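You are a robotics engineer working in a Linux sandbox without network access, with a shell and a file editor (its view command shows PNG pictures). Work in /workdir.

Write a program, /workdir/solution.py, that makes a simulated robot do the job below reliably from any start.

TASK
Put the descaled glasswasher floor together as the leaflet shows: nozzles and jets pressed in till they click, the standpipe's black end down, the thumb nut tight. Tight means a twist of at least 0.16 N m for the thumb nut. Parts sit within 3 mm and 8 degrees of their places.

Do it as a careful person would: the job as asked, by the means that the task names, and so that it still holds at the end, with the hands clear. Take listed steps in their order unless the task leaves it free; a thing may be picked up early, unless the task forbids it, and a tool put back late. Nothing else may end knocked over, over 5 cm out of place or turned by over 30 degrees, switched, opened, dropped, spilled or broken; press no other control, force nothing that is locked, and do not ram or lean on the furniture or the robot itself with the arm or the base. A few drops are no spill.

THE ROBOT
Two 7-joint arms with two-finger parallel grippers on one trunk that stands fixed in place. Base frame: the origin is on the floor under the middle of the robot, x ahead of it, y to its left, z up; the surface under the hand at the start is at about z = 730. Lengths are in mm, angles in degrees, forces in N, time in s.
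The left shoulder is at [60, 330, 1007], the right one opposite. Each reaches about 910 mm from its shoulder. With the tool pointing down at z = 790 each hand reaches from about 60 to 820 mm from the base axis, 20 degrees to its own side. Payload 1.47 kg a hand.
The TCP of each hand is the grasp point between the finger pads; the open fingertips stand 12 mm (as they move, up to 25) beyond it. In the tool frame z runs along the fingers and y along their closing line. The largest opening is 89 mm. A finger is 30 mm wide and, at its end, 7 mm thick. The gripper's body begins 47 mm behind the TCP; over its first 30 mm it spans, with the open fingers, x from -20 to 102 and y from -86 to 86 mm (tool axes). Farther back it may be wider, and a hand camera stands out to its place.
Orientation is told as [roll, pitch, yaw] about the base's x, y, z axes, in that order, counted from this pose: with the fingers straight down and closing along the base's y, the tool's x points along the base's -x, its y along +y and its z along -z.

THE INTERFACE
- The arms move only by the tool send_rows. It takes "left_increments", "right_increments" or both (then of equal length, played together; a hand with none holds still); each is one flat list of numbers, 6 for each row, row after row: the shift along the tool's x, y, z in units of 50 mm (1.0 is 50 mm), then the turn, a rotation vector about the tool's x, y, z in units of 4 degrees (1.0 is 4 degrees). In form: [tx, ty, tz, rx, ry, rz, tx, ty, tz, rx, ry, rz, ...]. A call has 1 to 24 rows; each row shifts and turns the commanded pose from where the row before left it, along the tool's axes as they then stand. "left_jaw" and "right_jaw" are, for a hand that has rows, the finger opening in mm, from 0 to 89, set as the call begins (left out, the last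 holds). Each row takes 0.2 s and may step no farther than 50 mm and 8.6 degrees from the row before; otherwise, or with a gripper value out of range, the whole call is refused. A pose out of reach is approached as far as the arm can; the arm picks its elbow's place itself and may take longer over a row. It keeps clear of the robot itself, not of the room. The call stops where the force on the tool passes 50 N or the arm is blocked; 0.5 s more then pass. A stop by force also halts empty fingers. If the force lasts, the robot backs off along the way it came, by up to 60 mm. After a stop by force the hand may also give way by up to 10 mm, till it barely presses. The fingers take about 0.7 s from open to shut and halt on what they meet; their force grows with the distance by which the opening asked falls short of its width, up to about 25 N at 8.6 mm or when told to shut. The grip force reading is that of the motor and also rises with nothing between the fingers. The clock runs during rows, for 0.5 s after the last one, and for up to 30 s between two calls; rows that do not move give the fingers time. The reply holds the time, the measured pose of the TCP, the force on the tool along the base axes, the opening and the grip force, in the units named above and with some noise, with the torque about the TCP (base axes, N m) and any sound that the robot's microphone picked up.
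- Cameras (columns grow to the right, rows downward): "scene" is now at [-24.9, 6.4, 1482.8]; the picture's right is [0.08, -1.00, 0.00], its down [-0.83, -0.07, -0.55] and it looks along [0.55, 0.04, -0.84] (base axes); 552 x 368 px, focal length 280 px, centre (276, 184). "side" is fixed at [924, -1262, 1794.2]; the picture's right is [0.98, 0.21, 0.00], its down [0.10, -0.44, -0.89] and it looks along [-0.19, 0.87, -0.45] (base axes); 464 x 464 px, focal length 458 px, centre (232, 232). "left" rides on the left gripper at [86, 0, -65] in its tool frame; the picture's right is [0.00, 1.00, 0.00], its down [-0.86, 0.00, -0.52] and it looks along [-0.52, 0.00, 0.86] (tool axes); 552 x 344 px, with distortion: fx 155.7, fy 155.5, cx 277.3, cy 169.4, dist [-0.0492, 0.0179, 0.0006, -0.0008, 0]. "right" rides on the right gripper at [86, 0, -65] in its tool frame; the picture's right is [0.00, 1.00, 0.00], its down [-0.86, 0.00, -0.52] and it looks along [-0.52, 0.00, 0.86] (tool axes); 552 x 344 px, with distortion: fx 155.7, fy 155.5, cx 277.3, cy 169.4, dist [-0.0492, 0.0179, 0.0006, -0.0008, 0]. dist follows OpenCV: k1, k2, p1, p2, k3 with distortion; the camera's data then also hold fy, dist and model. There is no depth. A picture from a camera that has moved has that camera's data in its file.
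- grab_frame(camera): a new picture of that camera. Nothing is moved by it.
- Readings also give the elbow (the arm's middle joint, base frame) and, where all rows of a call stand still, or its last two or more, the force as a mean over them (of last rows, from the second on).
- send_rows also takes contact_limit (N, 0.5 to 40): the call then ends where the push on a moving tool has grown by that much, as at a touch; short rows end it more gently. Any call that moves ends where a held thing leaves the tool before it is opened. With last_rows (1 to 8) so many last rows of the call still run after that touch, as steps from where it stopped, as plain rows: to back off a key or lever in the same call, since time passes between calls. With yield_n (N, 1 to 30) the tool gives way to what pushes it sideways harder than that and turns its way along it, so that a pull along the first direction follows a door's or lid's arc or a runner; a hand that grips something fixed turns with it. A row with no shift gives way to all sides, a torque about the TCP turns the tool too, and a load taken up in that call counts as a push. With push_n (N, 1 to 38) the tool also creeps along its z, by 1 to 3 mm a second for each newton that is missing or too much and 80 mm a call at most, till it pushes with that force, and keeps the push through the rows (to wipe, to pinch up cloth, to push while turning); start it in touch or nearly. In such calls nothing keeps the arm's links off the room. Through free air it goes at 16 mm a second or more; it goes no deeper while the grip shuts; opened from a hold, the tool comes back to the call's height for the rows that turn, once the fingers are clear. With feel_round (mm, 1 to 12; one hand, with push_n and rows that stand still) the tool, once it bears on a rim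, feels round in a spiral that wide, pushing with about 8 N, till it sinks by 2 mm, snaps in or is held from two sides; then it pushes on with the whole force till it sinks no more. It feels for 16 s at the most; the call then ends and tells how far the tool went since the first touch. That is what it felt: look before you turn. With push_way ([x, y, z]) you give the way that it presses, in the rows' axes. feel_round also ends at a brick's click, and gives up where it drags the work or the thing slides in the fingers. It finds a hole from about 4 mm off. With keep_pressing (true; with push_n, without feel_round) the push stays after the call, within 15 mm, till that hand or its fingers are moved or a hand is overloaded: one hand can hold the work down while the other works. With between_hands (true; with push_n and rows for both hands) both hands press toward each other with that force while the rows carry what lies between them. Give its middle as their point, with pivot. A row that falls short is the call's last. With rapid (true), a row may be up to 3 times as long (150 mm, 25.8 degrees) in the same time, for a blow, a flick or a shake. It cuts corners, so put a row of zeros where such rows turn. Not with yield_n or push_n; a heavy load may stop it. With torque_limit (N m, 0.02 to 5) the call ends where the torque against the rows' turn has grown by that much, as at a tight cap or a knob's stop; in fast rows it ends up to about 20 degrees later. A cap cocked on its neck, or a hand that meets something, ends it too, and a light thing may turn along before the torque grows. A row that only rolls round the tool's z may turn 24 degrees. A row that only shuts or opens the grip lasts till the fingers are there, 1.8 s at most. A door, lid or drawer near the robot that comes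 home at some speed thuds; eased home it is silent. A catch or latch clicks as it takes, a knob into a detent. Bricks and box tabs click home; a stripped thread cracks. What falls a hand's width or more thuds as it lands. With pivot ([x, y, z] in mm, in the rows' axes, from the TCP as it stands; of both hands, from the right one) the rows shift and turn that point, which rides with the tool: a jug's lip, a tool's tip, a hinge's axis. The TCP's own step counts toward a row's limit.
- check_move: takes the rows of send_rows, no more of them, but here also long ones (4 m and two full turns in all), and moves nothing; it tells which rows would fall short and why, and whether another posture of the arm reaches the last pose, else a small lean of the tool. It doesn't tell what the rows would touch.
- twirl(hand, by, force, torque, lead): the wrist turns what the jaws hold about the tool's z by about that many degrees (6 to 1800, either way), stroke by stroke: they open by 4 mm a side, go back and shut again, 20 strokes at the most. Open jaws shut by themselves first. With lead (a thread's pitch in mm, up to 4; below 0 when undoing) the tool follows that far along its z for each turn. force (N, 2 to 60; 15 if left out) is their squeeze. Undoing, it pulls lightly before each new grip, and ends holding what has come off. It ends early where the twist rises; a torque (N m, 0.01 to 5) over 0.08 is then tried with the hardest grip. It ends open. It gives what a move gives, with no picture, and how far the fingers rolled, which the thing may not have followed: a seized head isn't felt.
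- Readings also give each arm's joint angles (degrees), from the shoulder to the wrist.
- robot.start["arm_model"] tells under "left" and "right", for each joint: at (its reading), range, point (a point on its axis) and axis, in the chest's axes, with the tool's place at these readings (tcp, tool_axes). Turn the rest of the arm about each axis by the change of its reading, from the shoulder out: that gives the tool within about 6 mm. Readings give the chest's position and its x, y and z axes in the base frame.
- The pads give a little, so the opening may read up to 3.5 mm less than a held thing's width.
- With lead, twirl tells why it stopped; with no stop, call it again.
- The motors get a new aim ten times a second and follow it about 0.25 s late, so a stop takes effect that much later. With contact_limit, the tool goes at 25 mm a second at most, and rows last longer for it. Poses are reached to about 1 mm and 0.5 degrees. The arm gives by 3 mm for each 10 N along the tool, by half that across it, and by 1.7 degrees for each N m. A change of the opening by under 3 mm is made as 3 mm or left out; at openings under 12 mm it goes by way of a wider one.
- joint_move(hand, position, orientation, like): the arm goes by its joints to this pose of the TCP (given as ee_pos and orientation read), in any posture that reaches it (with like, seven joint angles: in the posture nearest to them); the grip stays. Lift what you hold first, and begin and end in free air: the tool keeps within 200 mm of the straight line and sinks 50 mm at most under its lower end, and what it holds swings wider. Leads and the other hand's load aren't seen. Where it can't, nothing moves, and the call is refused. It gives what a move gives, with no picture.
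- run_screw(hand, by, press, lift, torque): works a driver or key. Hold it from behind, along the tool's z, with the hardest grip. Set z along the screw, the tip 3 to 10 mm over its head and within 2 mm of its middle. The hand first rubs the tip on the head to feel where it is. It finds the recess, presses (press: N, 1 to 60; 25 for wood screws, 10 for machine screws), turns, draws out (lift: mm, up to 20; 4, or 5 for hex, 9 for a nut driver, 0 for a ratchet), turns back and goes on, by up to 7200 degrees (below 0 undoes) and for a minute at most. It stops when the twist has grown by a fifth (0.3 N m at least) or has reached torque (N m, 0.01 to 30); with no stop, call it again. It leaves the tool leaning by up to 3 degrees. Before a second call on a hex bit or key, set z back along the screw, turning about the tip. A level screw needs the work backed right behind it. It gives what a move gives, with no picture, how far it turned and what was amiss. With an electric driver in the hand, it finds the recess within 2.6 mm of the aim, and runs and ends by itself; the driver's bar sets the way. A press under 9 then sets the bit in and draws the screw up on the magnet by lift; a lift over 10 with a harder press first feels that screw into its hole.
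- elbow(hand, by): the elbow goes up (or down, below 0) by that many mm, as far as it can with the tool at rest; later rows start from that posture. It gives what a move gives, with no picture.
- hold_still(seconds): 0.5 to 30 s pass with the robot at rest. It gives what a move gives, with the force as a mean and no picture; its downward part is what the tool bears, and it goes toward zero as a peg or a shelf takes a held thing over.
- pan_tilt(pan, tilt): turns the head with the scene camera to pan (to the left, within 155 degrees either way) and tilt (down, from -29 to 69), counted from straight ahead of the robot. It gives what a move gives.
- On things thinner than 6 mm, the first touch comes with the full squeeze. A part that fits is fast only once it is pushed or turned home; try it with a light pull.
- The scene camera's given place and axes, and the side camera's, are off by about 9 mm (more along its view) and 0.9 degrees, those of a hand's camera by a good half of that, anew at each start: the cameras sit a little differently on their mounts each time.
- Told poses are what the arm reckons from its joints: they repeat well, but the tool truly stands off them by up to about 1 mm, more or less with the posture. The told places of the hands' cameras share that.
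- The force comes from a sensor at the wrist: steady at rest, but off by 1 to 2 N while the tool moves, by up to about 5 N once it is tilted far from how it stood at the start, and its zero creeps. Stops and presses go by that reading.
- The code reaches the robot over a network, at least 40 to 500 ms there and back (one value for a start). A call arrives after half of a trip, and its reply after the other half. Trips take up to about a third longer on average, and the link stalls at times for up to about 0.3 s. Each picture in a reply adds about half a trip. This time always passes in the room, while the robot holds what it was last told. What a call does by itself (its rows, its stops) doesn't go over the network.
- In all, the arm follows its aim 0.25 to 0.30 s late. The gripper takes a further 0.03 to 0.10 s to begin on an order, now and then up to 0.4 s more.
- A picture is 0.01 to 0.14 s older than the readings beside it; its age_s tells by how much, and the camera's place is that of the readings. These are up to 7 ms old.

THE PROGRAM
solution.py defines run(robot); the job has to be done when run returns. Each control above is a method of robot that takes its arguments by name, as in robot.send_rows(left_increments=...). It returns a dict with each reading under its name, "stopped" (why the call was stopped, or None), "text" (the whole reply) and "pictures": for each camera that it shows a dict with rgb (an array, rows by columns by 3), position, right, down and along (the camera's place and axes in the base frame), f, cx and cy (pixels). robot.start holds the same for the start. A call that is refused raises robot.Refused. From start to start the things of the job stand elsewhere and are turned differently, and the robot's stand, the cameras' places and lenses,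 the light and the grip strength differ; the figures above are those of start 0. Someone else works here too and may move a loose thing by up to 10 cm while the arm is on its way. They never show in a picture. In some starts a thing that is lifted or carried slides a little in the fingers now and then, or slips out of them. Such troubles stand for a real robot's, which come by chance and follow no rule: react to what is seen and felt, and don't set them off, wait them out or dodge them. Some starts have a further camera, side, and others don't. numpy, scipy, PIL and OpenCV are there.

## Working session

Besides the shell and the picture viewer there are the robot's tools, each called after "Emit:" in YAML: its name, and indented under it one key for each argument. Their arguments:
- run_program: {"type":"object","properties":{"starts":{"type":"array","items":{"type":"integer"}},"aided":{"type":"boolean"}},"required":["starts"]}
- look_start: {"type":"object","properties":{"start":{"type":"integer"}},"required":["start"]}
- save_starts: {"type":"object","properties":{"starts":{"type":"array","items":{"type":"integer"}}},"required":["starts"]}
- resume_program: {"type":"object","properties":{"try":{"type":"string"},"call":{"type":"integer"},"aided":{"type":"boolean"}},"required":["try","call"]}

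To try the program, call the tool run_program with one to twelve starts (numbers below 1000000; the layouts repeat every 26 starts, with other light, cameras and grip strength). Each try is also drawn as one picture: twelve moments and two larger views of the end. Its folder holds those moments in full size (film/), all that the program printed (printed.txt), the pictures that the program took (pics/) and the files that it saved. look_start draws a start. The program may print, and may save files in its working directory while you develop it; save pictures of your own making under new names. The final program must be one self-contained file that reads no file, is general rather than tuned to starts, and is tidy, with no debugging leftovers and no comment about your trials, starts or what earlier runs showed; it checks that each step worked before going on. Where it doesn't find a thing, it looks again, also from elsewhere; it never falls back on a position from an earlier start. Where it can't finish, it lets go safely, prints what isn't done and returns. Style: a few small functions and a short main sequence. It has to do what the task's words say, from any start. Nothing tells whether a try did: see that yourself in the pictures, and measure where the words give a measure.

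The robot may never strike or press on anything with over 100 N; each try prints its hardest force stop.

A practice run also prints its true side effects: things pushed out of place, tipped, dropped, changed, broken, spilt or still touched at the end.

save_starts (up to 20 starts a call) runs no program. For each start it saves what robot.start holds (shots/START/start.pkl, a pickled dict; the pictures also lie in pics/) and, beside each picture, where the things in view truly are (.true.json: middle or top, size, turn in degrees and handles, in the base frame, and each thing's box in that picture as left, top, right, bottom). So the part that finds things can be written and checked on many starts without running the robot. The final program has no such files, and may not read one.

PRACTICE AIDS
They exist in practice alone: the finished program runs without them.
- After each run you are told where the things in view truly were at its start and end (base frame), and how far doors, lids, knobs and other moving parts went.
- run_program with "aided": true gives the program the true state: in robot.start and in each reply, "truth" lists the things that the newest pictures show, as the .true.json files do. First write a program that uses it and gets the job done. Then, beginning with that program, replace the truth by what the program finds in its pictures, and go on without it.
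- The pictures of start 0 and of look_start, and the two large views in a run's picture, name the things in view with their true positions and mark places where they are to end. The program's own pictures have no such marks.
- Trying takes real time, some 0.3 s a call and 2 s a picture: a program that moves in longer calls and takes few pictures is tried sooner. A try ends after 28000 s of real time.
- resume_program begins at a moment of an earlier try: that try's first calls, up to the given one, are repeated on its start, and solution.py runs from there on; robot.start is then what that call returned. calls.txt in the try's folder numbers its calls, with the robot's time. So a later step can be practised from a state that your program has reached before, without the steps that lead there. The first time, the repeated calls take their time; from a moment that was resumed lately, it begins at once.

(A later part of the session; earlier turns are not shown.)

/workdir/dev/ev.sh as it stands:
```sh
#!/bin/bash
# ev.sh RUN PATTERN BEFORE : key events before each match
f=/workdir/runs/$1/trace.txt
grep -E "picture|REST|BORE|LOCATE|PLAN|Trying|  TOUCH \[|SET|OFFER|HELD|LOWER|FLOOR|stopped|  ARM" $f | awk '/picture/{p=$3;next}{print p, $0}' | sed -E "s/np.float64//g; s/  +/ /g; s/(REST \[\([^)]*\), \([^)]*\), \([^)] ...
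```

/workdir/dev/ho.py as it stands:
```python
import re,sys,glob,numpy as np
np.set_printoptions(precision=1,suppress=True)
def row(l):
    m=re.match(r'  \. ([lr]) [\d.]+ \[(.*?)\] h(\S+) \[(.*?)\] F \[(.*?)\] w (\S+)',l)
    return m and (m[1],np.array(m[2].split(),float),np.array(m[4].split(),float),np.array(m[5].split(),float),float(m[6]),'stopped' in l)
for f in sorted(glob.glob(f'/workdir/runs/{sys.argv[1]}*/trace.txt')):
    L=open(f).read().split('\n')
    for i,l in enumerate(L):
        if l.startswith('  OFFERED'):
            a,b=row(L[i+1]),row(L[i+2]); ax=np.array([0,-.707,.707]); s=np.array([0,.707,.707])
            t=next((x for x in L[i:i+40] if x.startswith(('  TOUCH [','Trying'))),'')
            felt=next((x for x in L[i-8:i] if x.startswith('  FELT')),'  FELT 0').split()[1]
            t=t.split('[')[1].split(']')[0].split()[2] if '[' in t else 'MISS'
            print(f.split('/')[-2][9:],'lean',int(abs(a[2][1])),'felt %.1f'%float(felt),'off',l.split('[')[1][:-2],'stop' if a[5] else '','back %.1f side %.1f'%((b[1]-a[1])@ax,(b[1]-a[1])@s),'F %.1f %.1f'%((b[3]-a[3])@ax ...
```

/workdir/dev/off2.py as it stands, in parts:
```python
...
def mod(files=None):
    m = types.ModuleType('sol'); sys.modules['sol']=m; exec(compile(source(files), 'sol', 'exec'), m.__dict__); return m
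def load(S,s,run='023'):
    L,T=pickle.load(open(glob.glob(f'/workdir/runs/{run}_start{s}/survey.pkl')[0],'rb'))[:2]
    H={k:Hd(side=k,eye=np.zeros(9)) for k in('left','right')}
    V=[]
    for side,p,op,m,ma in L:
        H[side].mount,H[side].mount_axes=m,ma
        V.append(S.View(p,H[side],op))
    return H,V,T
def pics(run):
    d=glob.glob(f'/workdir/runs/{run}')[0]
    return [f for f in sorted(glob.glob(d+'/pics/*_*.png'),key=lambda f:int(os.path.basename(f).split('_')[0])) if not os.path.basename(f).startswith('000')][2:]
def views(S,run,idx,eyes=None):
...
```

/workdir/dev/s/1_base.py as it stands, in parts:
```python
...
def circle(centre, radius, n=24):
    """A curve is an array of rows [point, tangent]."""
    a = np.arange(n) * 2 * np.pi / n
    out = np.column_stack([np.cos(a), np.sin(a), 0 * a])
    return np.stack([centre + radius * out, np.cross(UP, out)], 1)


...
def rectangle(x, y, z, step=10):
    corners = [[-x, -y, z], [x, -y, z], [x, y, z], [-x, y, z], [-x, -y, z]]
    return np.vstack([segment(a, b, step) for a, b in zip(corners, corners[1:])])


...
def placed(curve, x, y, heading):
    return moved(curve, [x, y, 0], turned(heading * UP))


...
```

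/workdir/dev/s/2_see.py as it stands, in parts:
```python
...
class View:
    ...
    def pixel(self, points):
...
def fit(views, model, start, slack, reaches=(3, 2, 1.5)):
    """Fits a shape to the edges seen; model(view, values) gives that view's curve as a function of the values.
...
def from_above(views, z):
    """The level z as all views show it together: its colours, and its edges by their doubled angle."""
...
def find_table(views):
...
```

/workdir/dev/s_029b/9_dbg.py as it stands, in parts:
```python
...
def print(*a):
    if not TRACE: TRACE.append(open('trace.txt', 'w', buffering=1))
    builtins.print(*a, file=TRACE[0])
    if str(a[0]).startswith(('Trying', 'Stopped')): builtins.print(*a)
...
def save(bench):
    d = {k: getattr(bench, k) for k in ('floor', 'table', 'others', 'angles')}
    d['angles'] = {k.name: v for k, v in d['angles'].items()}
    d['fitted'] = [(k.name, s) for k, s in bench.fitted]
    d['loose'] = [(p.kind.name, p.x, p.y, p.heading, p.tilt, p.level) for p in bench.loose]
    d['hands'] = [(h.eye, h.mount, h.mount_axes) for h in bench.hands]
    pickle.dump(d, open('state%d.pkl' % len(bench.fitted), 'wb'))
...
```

```bash
cd /workdir/dev && ./ev.sh 031_start36 "met something" 8 | head -40; grep -E "^RACK|^STOCK" ../runs/031_start36/trace.txt | cut -c1-330; n=$(grep -n "met something" ../runs/031_start36/trace.txt | head -1 | cut -d: -f1); sed -n "$((n-8)),$((n))p" ../runs/031_start36/trace.txt | cut -c1-300; cat crop.py | head -20
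```

```text
78 ARM [654.42 -39.77 309.75 0.09] [0.85
79 REST [31. 33. 36. 49. 9. 9. 9. 51. 35. 36.]
79 LOCATE jet 90 [465.85 293.18 134.15] [0.86] 730.0
79 PLANS [(7.0)]
79 PLAN jet 90 left lean 0 h 134 gap 10 4.8 ((2.2), 10, (55, 0), (399.7454618304586))
80 REST [34. 39. 41. 75. 8. 8. 8. 65. 41. 42.]
80 LOCATE jet 90 [465.74 294.11 134.23] [0.91] 730.0
80 . l 1034.5 [478.41 281.69 761. ] h-46 [-0. -0.] F [ 0.4 0.3 -0.4] w 17.1 ["stopped in row 7 (left hand): TOUCH
80 Trying again: the fingers met something at the jet
86 REFLOOR [-0.18 -0.54 0.01] [0. 0.77 0.69 0. 0.76 0.7 ]
87 REST [33. 36. 36. 53. 8. 8. 8. 54. 34. 35.]
87 LOCATE jet 90 [465.64 293.42 133.79] [0.84] 730.0
87 PLANS [(5.0)]
87 PLAN jet 90 left lean 0 h 134 gap 10 2.8 ((2.2), 10, (55, 0), (399.7454618304586))
88 REST [39. 42. 45. 81. 9. 9. 9. 70. 43. 44.]
88 LOCATE jet 90 [465.73 294.16 134.23] [0.86] 730.0
88 . l 1086.7 [478.51 280.69 760.8 ] h-46 [ 0. -0.] F [0.9 0.5 0.9] w 17.1 ["stopped in row 7 (left hand): TOUCH
88 Trying again: the fingers met something at the jet
94 REFLOOR [-0.09 -0.62 -0.01] [0. 0.76 0.69 0. 0.79 0.76]
97 REST [34. 35. 37. 52. 9. 10. 10. 55. 35. 35.]
97 LOCATE jet 90 [465.75 293.27 135.19] [0.92] 730.0
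97 PLANS [(5.0)]
97 PLAN jet 90 left lean 0 h 135 gap 10 2.8 ((2.2), 10, (55, 0), (399.7454618304586))
98 REST [40. 45. 48. 85. 13. 13. 13. 73. 45. 47.]
98 LOCATE jet 90 [465.74 294.13 134.88] [0.92] 730.0
98 . l 1156.7 [478.51 281.29 760.4 ] h-45 [ 0. -0.] F [1.1 0.4 0.1] w 16.8 ["stopped in row 7 (left hand): TOUCH
98 Trying again: the fingers met something at the jet
104 REFLOOR [-0.16 -0.41 0.02] [0. 0.76 0.67 0. 0.8 0.77]
109 REST [31. 34. 35. 50. 8. 8. 8. 51. 33. 33.]
109 LOCATE jet 90 [465.25 293.51 133.72] [0.88] 730.0
109 PLANS [(4.1)]
109 PLAN jet 90 left lean 0 h 134 gap 16 1.9 ((2.2), 10, (55, 0), (399.7454618304586))
110 REST [38. 43. 45. 86. 10. 10. 10. 89. 43. 44.]
110 LOCATE jet 90 [465.77 294.02 132.53] [0.88] 730.0
110 . l 1240.6 [478.81 280.89 761.1 ] h-47 [ 0. -0.] F [0.2 0.8 0.4] w 22.8 ["stopped in row 6 (left hand): TOUCH
110 Trying again: the fingers met something at the jet
116 REFLOOR [-0.07 -0.52 0.01] [0. 0.77 0.68 0. 0.78 0.69]
123 REST [35. 38. 36. 52. 10. 10. 11. 55. 37. 37.]
123 LOCATE jet 90 [465.61 293.42 132.01] [0.89] 730.0
123 PLANS [(4.0)]
RACK [610. 336.   0.] 0.69
STOCK 19 of 19 arm(578,238) 0.71/0.24 arm(632,156) 0.70/0.25 standpipe(682,-282) 0.85/0.31 washer(740,-284) 0.78/0.02 nozzle(498,462) 0.74/0.10 cup(794,-394) 0.73/0.17 nut(686,-446) 0.73/0.18 cup(524,-370) 0.72/0.17 bush(572,-450) 0.64/0.11 nozzle(446,404) 0.63/0.10 lid(538,-250) 0.60/0.04 jet(464,168) 0.52/0.11 jet(464,296) 0.5
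RACK [612. 336.   0.] 0.64
STOCK 3 of 3 nut(686,-448) 0.82/0.17 washer(738,-286) 0.62/0.04 jet(464,296) 0.60/0.15
RACK [612. 336.   0.] 0.69
STOCK 3 of 3 nut(686,-448) 0.79/0.18 washer(740,-284) 0.65/0.02 jet(464,296) 0.53/0.01
RACK [614. 336.   0.] 0.66
STOCK 3 of 3 nut(686,-448) 0.83/0.10 washer(740,-284) 0.58/0.04 jet(464,296) 0.53/0.03
RACK [614. 336.   0.] 0.66
STOCK 3 of 3 nut(686,-448) 0.83/0.16 washer(742,-284) 0.54/0.03 jet(464,296) 0.53/0.03
RACK [616. 336.   0.] 0.64
STOCK 3 of 3 nut(686,-448) 0.82/0.17 washer(742,-284) 0.54/0.03 jet(464,296) 0.51/0.04
RACK [616. 336.   0.] 0.66
STOCK 3 of 3 nut(686,-448) 0.82/0.16 washer(742,-284) 0.59/0.04 jet(464,296) 0.51/0.02
  WAY 0 0 0
  . l 1029.7 [478.91 279.29 811.  ] h-46 [-0. -0.] F [ 0.8  0.5 -0.4] w 17.1 J [-28, 7, 34, 138, -7, 35, -33] ez 1291 
  . l 1030.8 [478.81 279.49 810.9 ] h-46 [-0. -0.] F [ 0.7  0.4 -0.4] w 17.1 J [-28, 7, 34, 138, -7, 35, -33] ez 1291 
  . picture 80
  REST [34. 39. 41. 75.  8.  8.  8. 65. 41. 42.]
  LOCATE jet 90 [465.74 294.11 134.23] [0.91] 730.0
  . l 1032.3 [479.01 280.89 786.4 ] h-46 [-0. -0.] F [ 0.3  1.  -0.2] w 17.1 J [-30, 12, 36, 138, -14, 31, -28] ez 1284 
  . l 1034.5 [478.41 281.69 761.  ] h-46 [-0. -0.] F [ 0.4  0.3 -0.4] w 17.1 J [-28, 17, 32, 138, -19, 28, -25] ez 1274 ["stopped in row 7 (left hand): the force on the tool changed by as much as was asked; the commanded pose now lies on the row's line, as far along as the tool got"]
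Trying again: the fingers met something at the jet
# crop.py RUN:idx:cx:cy:half ... 
from off2 import *
from PIL import Image
ims=[]
for a in sys.argv[1:]:
    run,idx,cx,cy,h=a.split(':'); P=pics(run); cx,cy,h=int(cx),int(cy),int(h)
    for i in map(int,idx.split(',')):
        im=np.array(Image.open(P[i]).convert('RGB').crop((cx-h,cy-h,cx+h,cy+h)).resize((340,340),Image.BICUBIC)); cv2.putText(im,run[-8:]+' '+str(i),(4,16),0,0.5,(255,255,0),1); ims.append(im)
if os.path.exists('/tmp/a.png'): os.remove('/tmp/a.png')
sheet(ims,cols=min(4,len(ims)))
```

```bash
cd /workdir/dev && python3 crop.py 031_start36:79,80,110:276:170:130 && grep -n "478\.\|479\." ../runs/031_start36/trace.txt | cut -c1-150 | tail -22
```

```text
1227:  . l 1083.2 [478.21 279.69 810.8 ] h-46 [0. 0.] F [ 0.4  0.7 -0.2] w 17.1 J [-37, 8, 43, 138, -10, 36, -31] ez 1290 
1231:  . l 1084.5 [479.01 280.79 786.2 ] h-46 [ 0. -0.] F [ 0.7  0.5 -0.2] w 17.1 J [-34, 13, 40, 138, -16, 32, -26] ez 1282 
1232:  . l 1086.7 [478.51 280.69 760.8 ] h-46 [ 0. -0.] F [0.9 0.5 0.9] w 17.1 J [-31, 17, 36, 138, -22, 28, -22] ez 1272 ["stopped in row 7 (left han
1234:  . l 1089.0 [478.31 280.39 801.  ] h-46 [ 0. -0.] F [0.4 0.8 0.4] w 17.1 J [-35, 10, 41, 138, -12, 34, -29] ez 1288 
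1281:  . l 1152.1 [478.91 279.89 810.1 ] h-45 [0. 0.] F [0.2 0.6 0. ] w 16.8 J [-3, 6, 10, 138, -2, 35, -36] ez 1292 
1282:  . l 1153.2 [478.91 279.99 810.1 ] h-45 [0. 0.] F [0.3 0.6 0. ] w 16.8 J [-3, 6, 9, 138, -2, 35, -36] ez 1292 
1286:  . l 1154.5 [478.41 280.89 786.2 ] h-45 [ 0. -0.] F [ 0.7  0.4 -0.1] w 16.8 J [-3, 10, 9, 138, -3, 31, -35] ez 1286 
1287:  . l 1156.7 [478.51 281.29 760.4 ] h-45 [ 0. -0.] F [1.1 0.4 0.1] w 16.8 J [-5, 14, 11, 139, -6, 26, -33] ez 1278 ["stopped in row 7 (left hand)
1289:  . l 1159.0 [478.21 281.09 800.5 ] h-45 [ 0. -0.] F [ 1.1  0.5 -0.2] w 16.8 J [-6, 8, 12, 138, -3, 33, -35] ez 1289 
1347:  . l 1236.0 [478.31 280.89 810.4 ] h-46 [0. 0.] F [ 0.2  0.7 -0.1] w 22.8 J [8, 6, -1, 138, 0, 35, -39] ez 1292 
1348:  . l 1237.1 [478.21 280.89 810.4 ] h-46 [0. 0.] F [0.3 0.6 0. ] w 22.8 J [8, 6, -1, 138, 0, 35, -39] ez 1292 
1352:  . l 1238.6 [478.61 280.79 785.7 ] h-47 [-0.  0.] F [ 1.   0.6 -0.3] w 22.8 J [8, 10, -1, 138, 0, 31, -41] ez 1285 
1353:  . l 1240.6 [478.81 280.89 761.1 ] h-47 [ 0. -0.] F [0.2 0.8 0.4] w 22.8 J [7, 14, -1, 139, 0, 26, -41] ez 1278 ["stopped in row 6 (left hand): 
1355:  . l 1242.9 [478.61 280.89 801.  ] h-47 [ 0. -0.] F [0.6 0.3 0. ] w 22.8 J [7, 7, -1, 138, 0, 33, -40] ez 1289 
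1432:  . l 1340.5 [478.21 280.79 785.5 ] h-46 [-0.  0.] F [0.3 0.6 0.6] w 23.1 J [-18, 11, 24, 138, -8, 31, -33] ez 1285 
1433:  . l 1342.5 [478.81 281.09 760.8 ] h-46 [-0. -0.] F [0.5 0.4 0.3] w 23.1 J [-16, 15, 22, 139, -12, 27, -30] ez 1277 ["stopped in row 6 (left han
1435:  . l 1344.8 [478.21 280.79 800.9 ] h-46 [-0. -0.] F [0.2 0.5 0.1] w 23.1 J [-18, 8, 24, 138, -5, 33, -34] ez 1290 
1507:  . l 1436.3 [478.91 279.99 810.9 ] h-44 [ 0. -0.] F [-0.4  0.9  0.8] w 22.8 J [-27, 7, 34, 138, -7, 35, -32] ez 1290 
1508:  . l 1437.4 [478.51 279.69 811.  ] h-44 [-0. -0.] F [-0.1  1.1  0.5] w 22.8 J [-27, 7, 34, 138, -7, 35, -32] ez 1292 
1513:  . l 1440.8 [478.01 280.29 760.1 ] h-47 [-0. -0.] F [0.3 0.7 0.3] w 22.8 J [-27, 16, 31, 138, -19, 28, -26] ez 1274 ["stopped in row 6 (left han
1587:  . l 1536.4 [478.11 280.29 810.6 ] h-48 [ 0. -0.] F [0.5 1.  0.3] w 17.7 J [-36, 8, 42, 138, -10, 35, -33] ez 1291 
1588:  . l 1537.5 [478.11 280.39 810.7 ] h-48 [ 0. -0.] F [0.6 0.9 0.3] w 17.7 J [-36, 8, 42, 138, -10, 35, -33] ez 1291 
```

View /tmp/a.png

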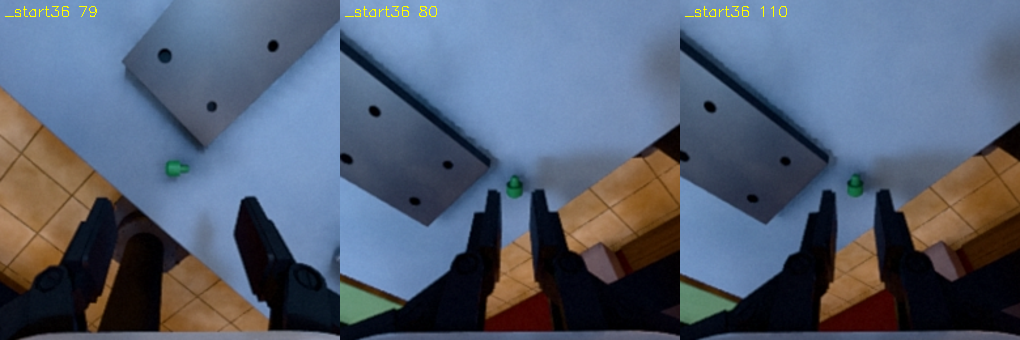

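```bash
cd /workdir && ls shots | tr '\n' ' '; python3 - <<'EOF'
import json,glob
seen=set()
for f in sorted(glob.glob('/workdir/shots/10/pics/*.true.json'))+sorted(glob.glob('/workdir/shots/10/*.true.json')):
    d=json.load(open(f))
    for t in (d if isinstance(d,list) else d.get('things',[])):
        n=t.get('name')
        if n not in seen and ('rack' in n or 'jet' in n): seen.add(n); print(t)
EOF
cat dev/zoom.py | head -30; cat dev/off2.py | head -60
```

```text
0 1 10 11 12 13 14 15 16 17 18 19 2 20 21 22 23 24 25 3 4 5 6 7 8 9 {'name': 'rinse jet', 'centre': [637.0, 431.0, 737.0], 'size': [14.0, 14.0, 20.0], 'yaw': 112.0, 'tilt': 90, 'foot_top_z': [729.0, 745.0]}
# zoom.py RUN:idx,idx:x,y,z[:half] ... crop round a 3D point
from off2 import *
from PIL import Image
S=mod(); ims=[]
for a in sys.argv[1:]:
    a=a.split(':'); run=a[0]; idx=list(map(int,a[1].split(','))); p=np.array(a[2].split(','),float); h=int(a[3]) if len(a)>3 else 36
    H,V,st=views(S,run,idx); P=pics(run)
    for i,v in zip(idx,V):
        cx,cy=np.round(v.pixel(p)).astype(int)
        im=np.array(Image.open(P[i]).convert('RGB').crop((cx-h,cy-h,cx+h,cy+h)).resize((260,260),Image.BICUBIC)); cv2.putText(im,run[-8:]+' '+str(i),(4,16),0,0.5,(255,255,0),1); ims.append(im)
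if os.path.exists('/tmp/a.png'): os.remove('/tmp/a.png')
sheet(ims,cols=min(4,len(ims)))
from off import *
import os,re
np.set_printoptions(precision=2,suppress=True,linewidth=200)
class Hd:
    def __init__(s,**k): s.__dict__.update(k)
def source(files=None):
    return ''.join(open('/workdir/dev/s/'+f).read() for f in sorted(os.listdir('/workdir/dev/s')) if f.endswith('.py') and (files is None or f[0] in files))
def mod(files=None):
    m = types.ModuleType('sol'); sys.modules['sol']=m; exec(compile(source(files), 'sol', 'exec'), m.__dict__); return m
def load(S,s,run='023'):
    L,T=pickle.load(open(glob.glob(f'/workdir/runs/{run}_start{s}/survey.pkl')[0],'rb'))[:2]
    H={k:Hd(side=k,eye=np.zeros(9)) for k in('left','right')}
    V=[]
    for side,p,op,m,ma in L:
        H[side].mount,H[side].mount_axes=m,ma
        V.append(S.View(p,H[side],op))
    return H,V,T
def pics(run):
    d=glob.glob(f'/workdir/runs/{run}')[0]
    return [f for f in sorted(glob.glob(d+'/pics/*_*.png'),key=lambda f:int(os.path.basename(f).split('_')[0])) if not os.path.basename(f).startswith('000')][2:]
def views(S,run,idx,eyes=None):
    d=glob.glob(f'/workdir/runs/{run}')[0]; P=pics(run)
    st=sorted(glob.glob(d+'/state*.pkl'),key=os.path.getmtime); st=pickle.load(open(st[-1],'rb')) if st else None
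    H={k:Hd(side=k,eye=np.zeros(9),mount=np.array([86.4,0,-64.2]),mount_axes=np.array([[0,-.8564,-.5163],[1,0,0],[0,-.5163,.8564]])) for k in('left','right')}
    if st:
        for h,v in zip(H.values(),st['hands']): h.eye,h.mount,h.mount_axes=v; h.eye=np.r_[h.eye,0,0][:9]
    ops={}; w={}
    for l in open(d+('/trace.txt' if os.path.exists(d+'/trace.txt') else '/printed.txt')):
        m=re.match(r'  \. ([lr]) .* w ([\d.]+) J',l)
        if m: w[m[1]]=float(m[2])
        m=re.match(r'  \. picture (\d+)',l)
        if m: ops[int(m[1])]=dict(w)
    out=[]
    for i in idx:
        side='left' if 'left' in os.path.basename(P[i]) else 'right'
        out.append(S.View(loadpic(P[i]),H[side],ops.get(i,{}).get(side[0],70)))
    return H,out,st
```

```bash
cd /workdir/dev && cat > t36.py <<'EOF'
from off2 import *
from PIL import Image
S=mod(); run='031_start36'
H,V,st=views(S,run,[79,80,110]); P=pics(run); ims=[]
for i,v in zip([79,80,110],V):
    im=np.array(Image.open(P[i]).convert('RGB').crop((146,40,406,300)).resize((780,780),Image.BICUBIC))
    for z,c in ((744,(255,255,0)),(730,(255,0,0))):
        for p in v.pixel(S.placed(S.rectangle(115,45,z,4),610,336,0)[:,0]):
            cv2.circle(im,tuple(np.int32((p-[146,40]+0.5)*3)),1,c,-1)
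    ims.append(im[:600,:500])
    def model(view,_): return lambda q: S.placed(S.rectangle(q[3],q[4],744,4),*q[:3])
print(S.fit(V,model,[610,336,0,115,45],np.array([5,5,2,5,5]),(6,4,2,1.5)))
H,V,st=views(S,run,range(14))
print(S.fit(V,model,[610,336,0,115,45],np.array([5,5,2,5,5]),(4,2,1.5)))
Image.fromarray(np.hstack(ims)).save('/tmp/a.png')
EOF
python3 t36.py; grep -i "side effects" ../runs/031_start36/* 2>/dev/null | head -3; ls ../runs/031_start36
```

```text
calls.txt
film
film.png
pics
printed.txt
solution.py
state0.pkl
state1.pkl
state10.pkl
state11.pkl
state12.pkl
state13.pkl
state14.pkl
state15.pkl
state16.pkl
state17.pkl
state18.pkl
state19.pkl
state2.pkl
state3.pkl
state4.pkl
state5.pkl
state6.pkl
state7.pkl
state8.pkl
state9.pkl
trace.txtTraceback (most recent call last):
  File "/workdir/dev/t36.py", line 12, in <module>
    print(S.fit(V,model,[610,336,0,115,45],np.array([5,5,2,5,5]),(6,4,2,1.5)))
          ~~~~~^^^^^^^^^^^^^^^^^^^^^^^^^^^^^^^^^^^^^^^^^^^^^^^^^^^^^^^^^^^^^^
  File "sol", line 284, in fit
    return func(*args, **kwargs)
    result = trf(vector_fun.fun, vector_fun.jac, x0, f0, J0, lb, ub, ftol, xtol,
                 gtol, max_nfev, x_scale, loss_function, tr_solver,
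                 tr_options.copy(), verbose, callback=callback_wrapped)
    return trf_no_bounds(
        fun, jac, x0, f0, J0, ftol, xtol, gtol, max_nfev, x_scale,
        loss_function, tr_solver, tr_options, verbose, callback=callback)
    f_new = fun(x_new)
    self._update_fun()
    ~~~~~~~~~~~~~~~~^^
    self.f = self.fun_wrapped(xp_copy(self.x))
             ~~~~~~~~~~~~~~~~^^^^^^^^^^^^^^^^^
    return np.atleast_1d(self.fun(x))
                         ~~~~~~~~^^^
    return self.f(x, *self.args, **self.kwargs)
           ~~~~~~^^^^^^^^^^^^^^^^^^^^^^^^^^^^^^
  File "sol", line 282, in errors
  File "sol", line 278, in misses
ValueError: operands could not be broadcast together with shapes (164,2) (162,2) 
```

View /tmp/a.png

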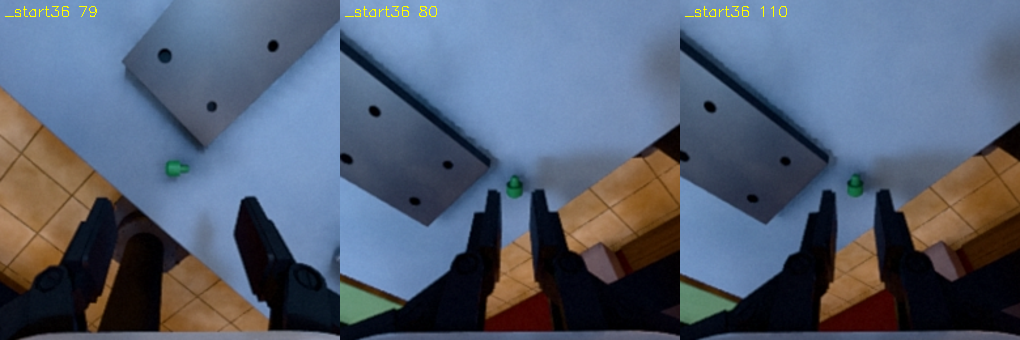

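```bash
cd /workdir/dev && sed -i 's/S.placed(S.rectangle(q\[3\],q\[4\],744,4),\*q\[:3\])/S.placed(S.rectangle(115,45,744,4)*[[q[3]\/115,q[4]\/45,1],[1,1,1]],*q[:3])/' t36.py && python3 t36.py
```

```text
(array([610.2 , 336.53,   0.25, 114.89,  45.11]), array([0.7 , 0.87, 0.78]))
(array([610.15, 336.71,   0.14, 115.39,  45.14]), array([0.29, 0.81, 0.  , 0.  , 0.  , 0.  , 0.99, 0.  , 0.  , 0.82, 0.  , 0.  , 0.  , 1.  ]))
```

View /tmp/a.png

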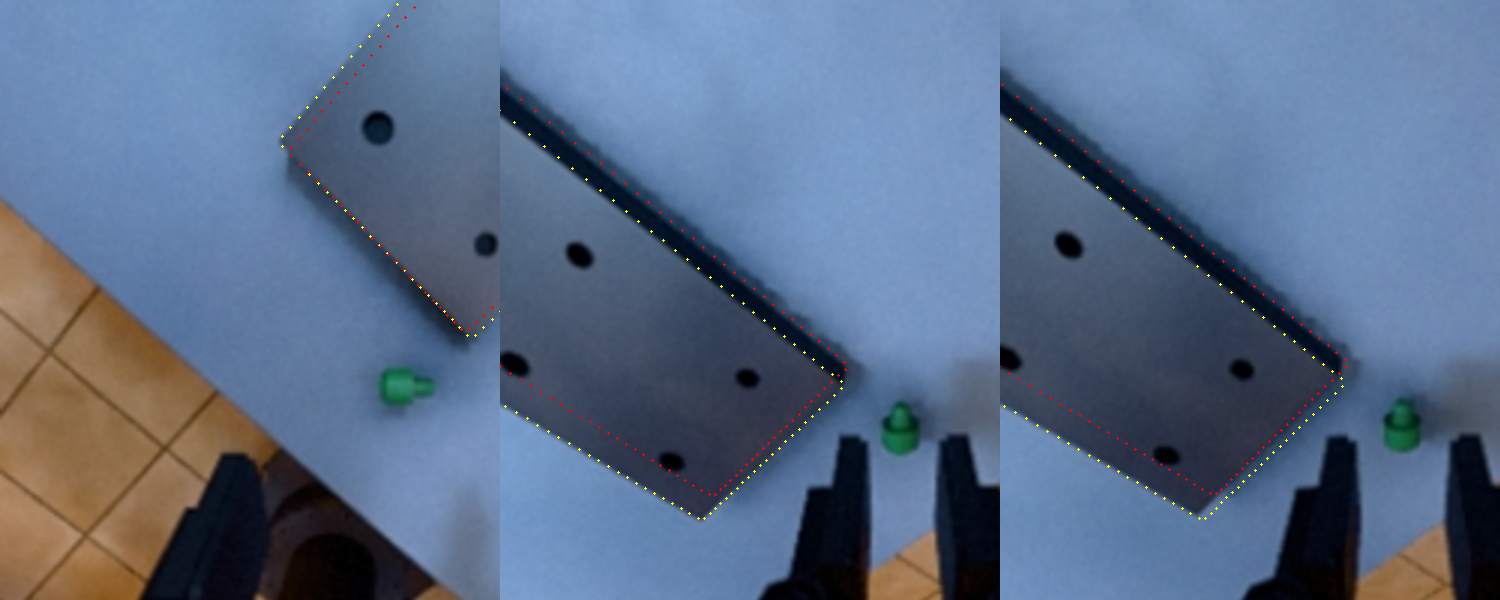

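```bash
cd /workdir/dev && for r in 47 25 38 39 45; do echo "== $r"; ./ev.sh 031_start$r "Trying" 7 | grep -v "^--" | tail -26; done; python3 ho.py 031 | tail -22
```

```text
== 47
50 LOCATE nozzle 180 [476.01 604.1 13.88] [0.54] 730.0
50 Trying again: the fingers missed the nozzle
57 BORE 1.0
57 LOCATE nozzle 180 [475.26 603.73 1.47] [0.58] 730.0
57 PLANS [(2.1)]
57 PLAN nozzle 180 left lean 0 h 30 gap 16 0.0 ((2.1), 0, (-115, 0), (-48.1181544007233))
58 REST [ 98. 108. 115. 103. 123. 106. 114. 112. 119. 108.]
58 BORE 1.0
58 LOCATE nozzle 180 [476.21 603.14 -18.54] [0.5] 730.0
58 Trying again: the fingers missed the nozzle
108 REST [18. 20. 3. 3. 46. 27. 23. 24. 31. 48.]
108 LOCATE jet 90 [553.85 175.94 16.67] [0.85] 730.0
108 PLANS [(40.6), (17.1), (45.2)]
108 PLAN jet 90 left lean 40 h 17 gap 16 2.4 None
109 REST [47. 51. 7. 6. 87. 62. 59. 59. 68. 25.]
109 LOCATE jet 90 [553.72 176.47 22.19] [0.75] 730.0
109 . l 1258.7 [551.96 181.12 766.8 ] h-68 [-37. -15.] F [-1.1 -1.8 -0.7] w 36.0 ["stopped in row 7 (left hand): TOUCH
109 Trying again: the fingers met something at the jet
116 REST [17. 20. 3. 3. 48. 27. 23. 24. 31. 46.]
116 LOCATE jet 90 [553.88 176.32 18.23] [0.9] 730.0
116 PLANS [(40.4), (18.0), (46.5)]
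116 PLAN jet 90 left lean 40 h 18 gap 10 3.4 None
117 REST [43. 47. 7. 7. 87. 62. 60. 58. 69. 49.]
117 LOCATE jet 90 [553.64 176.06 16.68] [0.81] 730.0
117 SET DOWN 560.0 130.0 90
117 Trying again: it found no way there; nothing moved
== 25
71 ARM [563.4 -84.62 301.96 0.08] [0.88
72 REST [33. 36. 35. 52. 6. 6. 25. 50. 34. 35.]
72 LOCATE jet 90 [483.85 248.09 130.2 ] [0.82] 730.0
72 PLANS [(2.4)]
72 PLAN jet 90 left lean 0 h 130 gap 16 0.2 ((2.2), 10, (-55, 0), (391.95901391455277))
73 REST [ 40. 44. 45. 94. 8. 8. 8. 100. 45. 45.]
73 LOCATE jet 90 [483.92 248.65 128.85] [0.92] 730.0
73 Trying again: the fingers missed the jet
== 38
44 BORE 0.29
44 LOCATE nozzle 0 [768.76 439.01 0.01] [0.96] 730.0
45 HELD nozzle [ 0.04 -1.47] [0.59]
45 . l 474.4 [562.9 64.61 906.2 ] h30 [ 5. -9.] F [0. 0.5 0. ] w 18.1 ["stopped in row 6 (left hand): TOUCH
45 TOUCH [ 0.35 -0.6 -0. ] [0. 0.5 0. ]
46 HELD nozzle [0.05 0.02] [0.6]
46 ARM [557.89 61.09 299.13 -0.78] [0.7
46 Trying again: there is no place to look from
== 39
73 ARM [ 582.68 -166.58 311.3 -0.19] [0.85
74 REST [19. 22. 41. 23. 24. 26. 50. 3. 3. 7.]
74 LOCATE jet 90 [652.72 344.53 255.91] [0.8] 730.0
74 PLANS [(3.2)]
74 PLAN jet 90 left lean 0 h 256 gap 16 0.9 ((2.3), 10, (55, 0), (401.301517487591))
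75 REST [263. 222. 283. 229. 229. 236. 276. 216. 212. 217.]
75 LOCATE jet 90 [650.38 350.23 259.07] [0.28] 730.0
75 Trying again: the jet is not where it was
== 45
67 . r 860.2 [603.83 -93.19 905.6 ] h30 [ 5. -9.] F [0. 0.6 0.2] w 14.0 ["stopped in row 5 (right hand): TOUCH
67 TOUCH [0.18 0.1 0.19] [0. 0.6 0.2]
68 HELD jet [-0.23 0.15] [0.83]
68 ARM [599.89 -96.5 301.99 0.22] [0.92
69 REST [405. 399. 426. 428. 425. 420. 425. 428. 425. 423.]
69 BORE 1.01
69 LOCATE jet 180 [715.21 231.02 16.35] [0.07] 730.0
69 Trying again: the jet is not where it was
40 lean 12 felt 0.3 off  0.59 -0.5   back 0.0 side 0.6 F 0.7 1.0 w 14.0 touch 0.71
40 lean 11 felt -1.2 off -0.66 -0.76  back 0.1 side 0.3 F 0.2 0.2 w 14.0 touch -1.06
41 lean 11 felt -2.0 off -1.66 -0.36  back 0.3 side 0.4 F -0.0 1.7 w 14.0 touch 0.26
41 lean 11 felt -1.4 off -0.09 -0.67  back 0.5 side -0.2 F 0.4 0.3 w 14.0 touch 0.76
41 lean 11 felt -2.2 off -1.93 -0.49  back 0.2 side 0.1 F 0.4 0.5 w 14.0 touch -1.05
41 lean 11 felt -1.9 off -1.19 -0.6   back 0.1 side -0.1 F 0.4 1.1 w 14.0 touch 0.54
42 lean 11 felt -1.5 off -2.51 -0.85  back 0.3 side -0.1 F 0.2 -0.1 w 14.1 touch -0.2
42 lean 11 felt -1.5 off -1.91 -1.21  back 0.4 side 0.1 F 0.6 0.3 w 14.1 touch -0.1
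42 lean 11 felt -1.1 off -2.01 -0.86  back 0.5 side 0.6 F 0.2 1.5 w 14.1 touch 0.35
42 lean 11 felt 0.4 off -3.04 -0.92  back -0.3 side -0.3 F 0.4 1.7 w 14.1 touch -0.09
45 lean 11 felt 0.5 off -2.31 -2.2   back 0.2 side 0.4 F 0.2 1.2 w 14.0 touch 0.
45 lean 11 felt 0.2 off -2.  -1.9  back -0.1 side 0.2 F -0.1 0.4 w 14.0 touch 0.19
45 lean 11 felt 0.6 off -0.82 -1.57  back 0.1 side 0.2 F -0.4 1.3 w 14.0 touch 0.24
45 lean 11 felt -1.1 off -0.37 -1.82  back -0.0 side 0.3 F -0.0 1.3 w 14.0 touch 0.06
46 lean 11 felt 0.1 off 1.34 0.01  back -0.1 side 0.1 F -0.1 0.2 w 14.0 touch 0.46
46 lean 11 felt 0.2 off  0.86 -0.9   back 0.4 side 0.4 F -0.0 2.7 w 14.0 touch 0.3
46 lean 11 felt -0.5 off  1.12 -0.57  back -0.2 side 0.1 F 0.8 1.6 w 14.0 touch 1.95
46 lean 11 felt -1.4 off  0.64 -0.65  back 0.1 side 0.2 F 0.1 0.4 w 14.0 touch 0.46
47 lean 11 felt 0.1 off -0.13 -0.71  back 0.1 side 0.4 F 0.1 -0.1 w 13.9 touch 0.25
47 lean 11 felt -2.5 off -1.33 -1.61  back 0.5 side -0.5 F 0.2 0.9 w 13.9 touch -1.13
47 lean 11 felt 0.0 off  1.83 -1.54  back 0.1 side 0.0 F 0.0 0.7 w 13.9 touch 0.6
47 lean 11 felt -0.2 off -0.65  0.18  back 0.4 side 1.0 F -0.1 -0.0 w 13.9 touch 0.64
```

```bash
cd /workdir/dev && ./ev.sh 031_start47 "missed" 12 | head -16; n=$(grep -n "missed" ../runs/031_start47/trace.txt | head -1 | cut -d: -f1); sed -n "$((n-5)),$((n))p" ../runs/031_start47/trace.txt | cut -c1-160; echo; n=$(grep -n "missed" ../runs/031_start25/trace.txt | head -1 | cut -d: -f1); sed -n "$((n-6)),$((n))p" ../runs/031_start25/trace.txt | cut -c1-160;  ./ev.sh 031_start25 "PLAN jet" 3 | tail -14; echo; n=$(grep -n "no place" ../runs/031_start38/trace.txt | head -1 | cut -d: -f1); sed -n "$((n-3)),$((n))p" ../runs/031_start38/trace.txt | cut -c1-160; grep -E "^STOCK|LEAF" ../runs/031_start38/trace.txt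 | cut -c1-600; python3 crop.py 031_start47:49,50,57,58:276:180:50 031_start25:72,73:276:180:50 031_start39:74,75:276:180:90
```

```text
47 . l 454.9 [ 561.06 -157.18 905.3 ] h-50 [-8. -7.] F [-0.1 -0.5 -0.2] w 18.0 ["stopped in row 7 (left hand): TOUCH
47 TOUCH [ 1.07 -0.07 -0.22] [-0.1 -0.5 -0.2]
48 HELD nozzle [ 0.18 -0.03] [0.54]
48 ARM [ 556.83 -153.56 41.88 0.29] [0.75
49 REST [42. 50. 49. 48. 55. 47. 49. 47. 48. 47.]
49 BORE 0.99
49 LOCATE nozzle 180 [474.44 604.78 -57.65] [0.54] 730.0
49 PLANS [(2.1)]
49 PLAN nozzle 180 left lean 0 h 30 gap 16 0.0 ((2.1), 0, (-115, 0), (-48.1181544007233))
50 REST [114. 127. 132. 123. 137. 125. 133. 125. 137. 124.]
50 BORE 0.99
50 LOCATE nozzle 180 [476.01 604.1 13.88] [0.54] 730.0
50 Trying again: the fingers missed the nozzle
56 REFLOOR [-0.26 -0.09 0.03] [0. 0. 0.81 0. 0.82 0.74]
57 REST [38. 46. 44. 43. 47. 46. 46. 45. 48. 45.]
57 BORE 1.0
  LOCATE nozzle 180 [476.01 604.1   13.88] [0.54] 730.0
  . l 498.1 [476.36 605.12 799.5 ] h30 [-0.  0.] F [ 0.1 -0.5 -0.6] w 24.5 J [-48, 20, 15, 121, -8, 39, 2] ez 1264 
  . l 500.1 [476.16 604.92 768.8 ] h30 [-0.  0.] F [ 0.1 -0.7  0.8] w 24.5 J [-47, 24, 14, 121, -10, 35, 3] ez 1253 
  . l 501.3 [475.66 604.92 768.8 ] h30 [-0.  0.] F [ 0.1 -0.8 -0.4] w 0.0 J [-47, 24, 14, 121, -9, 34, 3] ez 1253 
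  . l 502.6 [475.76 605.02 768.9 ] h30 [-0.  0.] F [ 0.1 -0.4 -0.2] w 18.9 J [-47, 24, 14, 121, -10, 34, 3] ez 1253 
Trying again: the fingers missed the nozzle

  REST [ 40.  44.  45.  94.   8.   8.   8. 100.  45.  45.]
  LOCATE jet 90 [483.92 248.65 128.85] [0.92] 730.0
  . l 843.6 [495.12 234.62 785.2 ] h-51 [0. 0.] F [ 0.1 -0.6  0.1] w 22.9 J [-36, 20, 47, 132, -26, 36, -19] ez 1268 
  . l 845.4 [494.72 234.82 755.6 ] h-51 [0. 0.] F [-0.1 -0.5  0.3] w 22.9 J [-32, 25, 42, 132, -32, 32, -15] ez 1255 
  . l 846.8 [494.72 234.92 755.7 ] h-51 [0. 0.] F [ 0.  -0.3  0.2] w 0.0 J [-32, 25, 42, 132, -32, 32, -16] ez 1256 
  . l 847.9 [494.72 234.82 755.6 ] h-51 [0. 0.] F [-0.1 -0.2  0.2] w 16.7 J [-32, 25, 42, 132, -32, 32, -15] ez 1256 
Trying again: the fingers missed the jet
82 REST [28. 30. 32. 39. 14. 3. 3. 49. 35. 33.]
82 LOCATE jet 90 [480.48 250.16 152.17] [0.89] 730.0
82 PLANS [(2.2)]
82 PLAN jet 90 left lean 0 h 152 gap 16 0.0 ((2.2), 10, (-55, 0), (391.95901391455277))
--
87 REST [25. 28. 3. 3. 31. 23. 21. 22. 3. 3.]
87 LOCATE jet 90 [788.86 -8.34 -18.72] [0.72] 730.0
87 PLANS [(inf), (18.0), (19.9)]
87 PLAN jet 90 left lean 40 h -19 gap 16 0.0 None
--
89 REST [21. 23. 41. 2. 2. 49. 30. 30. 30. 51.]
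89 LOCATE jet 90 [724.09 168.61 60.23] [0.82] 730.0
89 PLANS [(4.1)]
89 PLAN jet 90 left lean 0 h 60 gap 16 1.9 ((2.2), 10, (55, 0), (390.8124302145983))

  . l 499.8 [400.   450.51 999.3 ] h-0 [-0. -0.] F [-0.1  0.5 -0.5] w 29.6 J [9, -25, -24, 133, -10, 69, -10] ez 1293 
  . l 501.2 [400.   450.81 999.6 ] h-0 [ 0. -0.] F [ 0.2  0.5 -0.1] w 29.6 J [-18, -22, -1, 133, 0, 68, -19] ez 1298 
DONE nozzle 10 clock 501.2 305.0
Trying again: there is no place to look from
LEAF [778.  30.   8.] 0.52
LEAF [774.  34.   8.] 0.55
STOCK 19 of 19 arm(544,356) 0.75/0.22 arm(556,266) 0.68/0.25 standpipe(422,-292) 0.85/0.21 nut(682,-168) 0.79/0.25 cup(480,-206) 0.76/0.17 cup(534,-352) 0.69/0.17 washer(402,-200) 0.62/0.11 bush(684,-274) 0.60/0.13 lid(576,-192) 0.54/0.06 jet(578,528) 0.45/0.06 nozzle(726,442) 0.40/0.20 nozzle(774,440) 0.40/0.20 jet(392,432) 0.39/0.06 nozzle(744,500) 0.36/0.20 jet(380,270) 0.35/0.06 lid(444,-390) 0.33/0.06 jet(750,384) 0.31/0.06 spacer(814,-376) 0.23/0.19 nozzle(1048,-124) 0.23/0.20
LEAF [774.  40.   8.] 0.59
STOCK 9 of 9 arm(544,354) 0.74/0.28 washer(402,-200) 0.73/0.04 nut(682,-168) 0.73/0.21 jet(392,432) 0.54/0.11 jet(382,270) 0.49/0.11 jet(578,528) 0.43/0.11 jet(752,384) 0.35/0.11 nozzle(374,380) 0.25/0.09 spacer(814,-374) 0.22/0.11
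```

View /tmp/a.png

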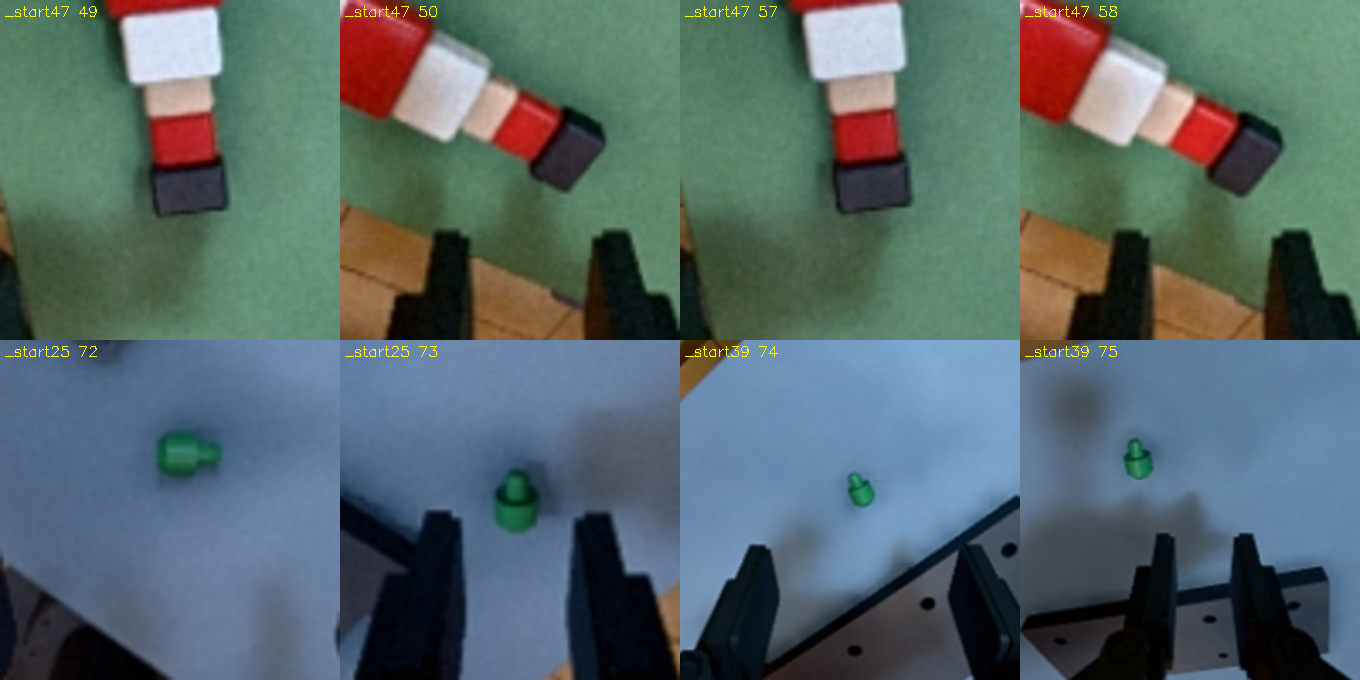

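```bash
cd /workdir/dev && cat t32.py; grep -E "^STOCK" ../runs/031_start47/trace.txt | cut -c1-700; cat > t37.py <<'EOF'
from off2 import *
from PIL import Image
S=mod(); ims=[]
for run in sys.argv[1:]:
    H,V,st=views(S,run,range(14))
    c,_=S.from_above(V,730.)
    g=np.exp(c[...,2]); im=np.dstack([g*np.exp(c[...,0])*90,g*110,g*np.exp(c[...,1])*140]); im[c[...,0]>8]=0
    im=np.uint8(np.clip(im,0,255)).copy()
    t=S.find_table(V)
    cv2.drawContours(im,cv2.findContours(t,cv2.RETR_EXTERNAL,cv2.CHAIN_APPROX_NONE)[0],-1,(255,255,0),1)
    ims.append(cv2.resize(im[::-1,::-1],None,fx=1.3,fy=1.3))
Image.fromarray(np.vstack(ims)).save('/tmp/a.png')
EOF
python3 t37.py 031_start47 031_start38
```

```text
from off2 import *
from PIL import Image
import cv2
S=mod(); S.print=print
run=sys.argv[1]; idx=eval(sys.argv[2])
H,V,st=views(S,run,idx)
for h in H.values(): h.eye=np.zeros(9)
table=S.find_table(V); floor=S.find_floor(V,range(0,180,3)); print(floor)
col,ed=S.from_above(V,S.TABLE+2)
im=np.dstack([col[...,0]+col[...,2],col[...,2],col[...,1]+col[...,2]]); im=(np.exp(np.clip(im,-3,1))*120).clip(0,255).astype('uint8').copy()
im[cv2.morphologyEx(table,cv2.MORPH_GRADIENT,S.disc(2))>0]=(255,0,0)
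im[tuple(S.cells(S.placed(S.FLOOR,*floor)[:,0]).T)]=(255,255,0)
os.remove('/tmp/a.png'); Image.fromarray(im[::-1,::-1]).resize((1125,645)).save('/tmp/a.png')
STOCK 19 of 19 arm(614,132) 0.72/0.22 arm(556,58) 0.66/0.26 nozzle(492,348) 0.83/0.32 cup(542,-378) 0.72/0.21 nut(594,-566) 0.67/0.33 cup(680,-544) 0.64/0.21 lid(638,-398) 0.58/0.03 bush(666,-486) 0.56/0.07 standpipe(586,-682) 0.55/0.23 nozzle(606,320) 0.55/0.32 jet(556,178) 0.53/0.06 washer(530,-596) 0.50/0.23 jet(442,132) 0.49/0.06 spacer(446,-332) 0.47/0.18 jet(596,386) 0.43/0.06 nozzle(812,32) 0.42/0.32 lid(520,-486) 0.39/0.03 nozzle(476,600) 0.34/0.32 jet(786,280) 0.24/0.06
STOCK 10 of 10 arm(616,132) 0.69/0.25 nut(594,-566) 0.62/0.20 washer(530,-596) 0.55/0.24 jet(442,132) 0.53/0.06 jet(558,176) 0.48/0.06 nozzle(812,32) 0.42/0.38 nozzle(474,600) 0.39/0.38 jet(594,386) 0.36/0.06 spacer(446,-332) 0.25/0.16 jet(784,280) 0.22/0.06
STOCK 10 of 10 arm(616,132) 0.72/0.23 jet(442,132) 0.58/0.05 washer(532,-596) 0.57/0.03 jet(558,178) 0.56/0.05 jet(596,386) 0.54/0.05 nut(594,-566) 0.45/0.21 nozzle(810,30) 0.41/0.08 spacer(446,-332) 0.40/0.10 nozzle(822,178) 0.34/0.08 jet(790,282) 0.28/0.05
STOCK 3 of 3 nut(594,-566) 0.67/0.23 washer(530,-596) 0.57/0.24 jet(558,178) 0.52/0.05
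STOCK 3 of 3 nut(594,-566) 0.65/0.20 washer(528,-596) 0.52/0.25 jet(520,494) 0.42/0.06
```

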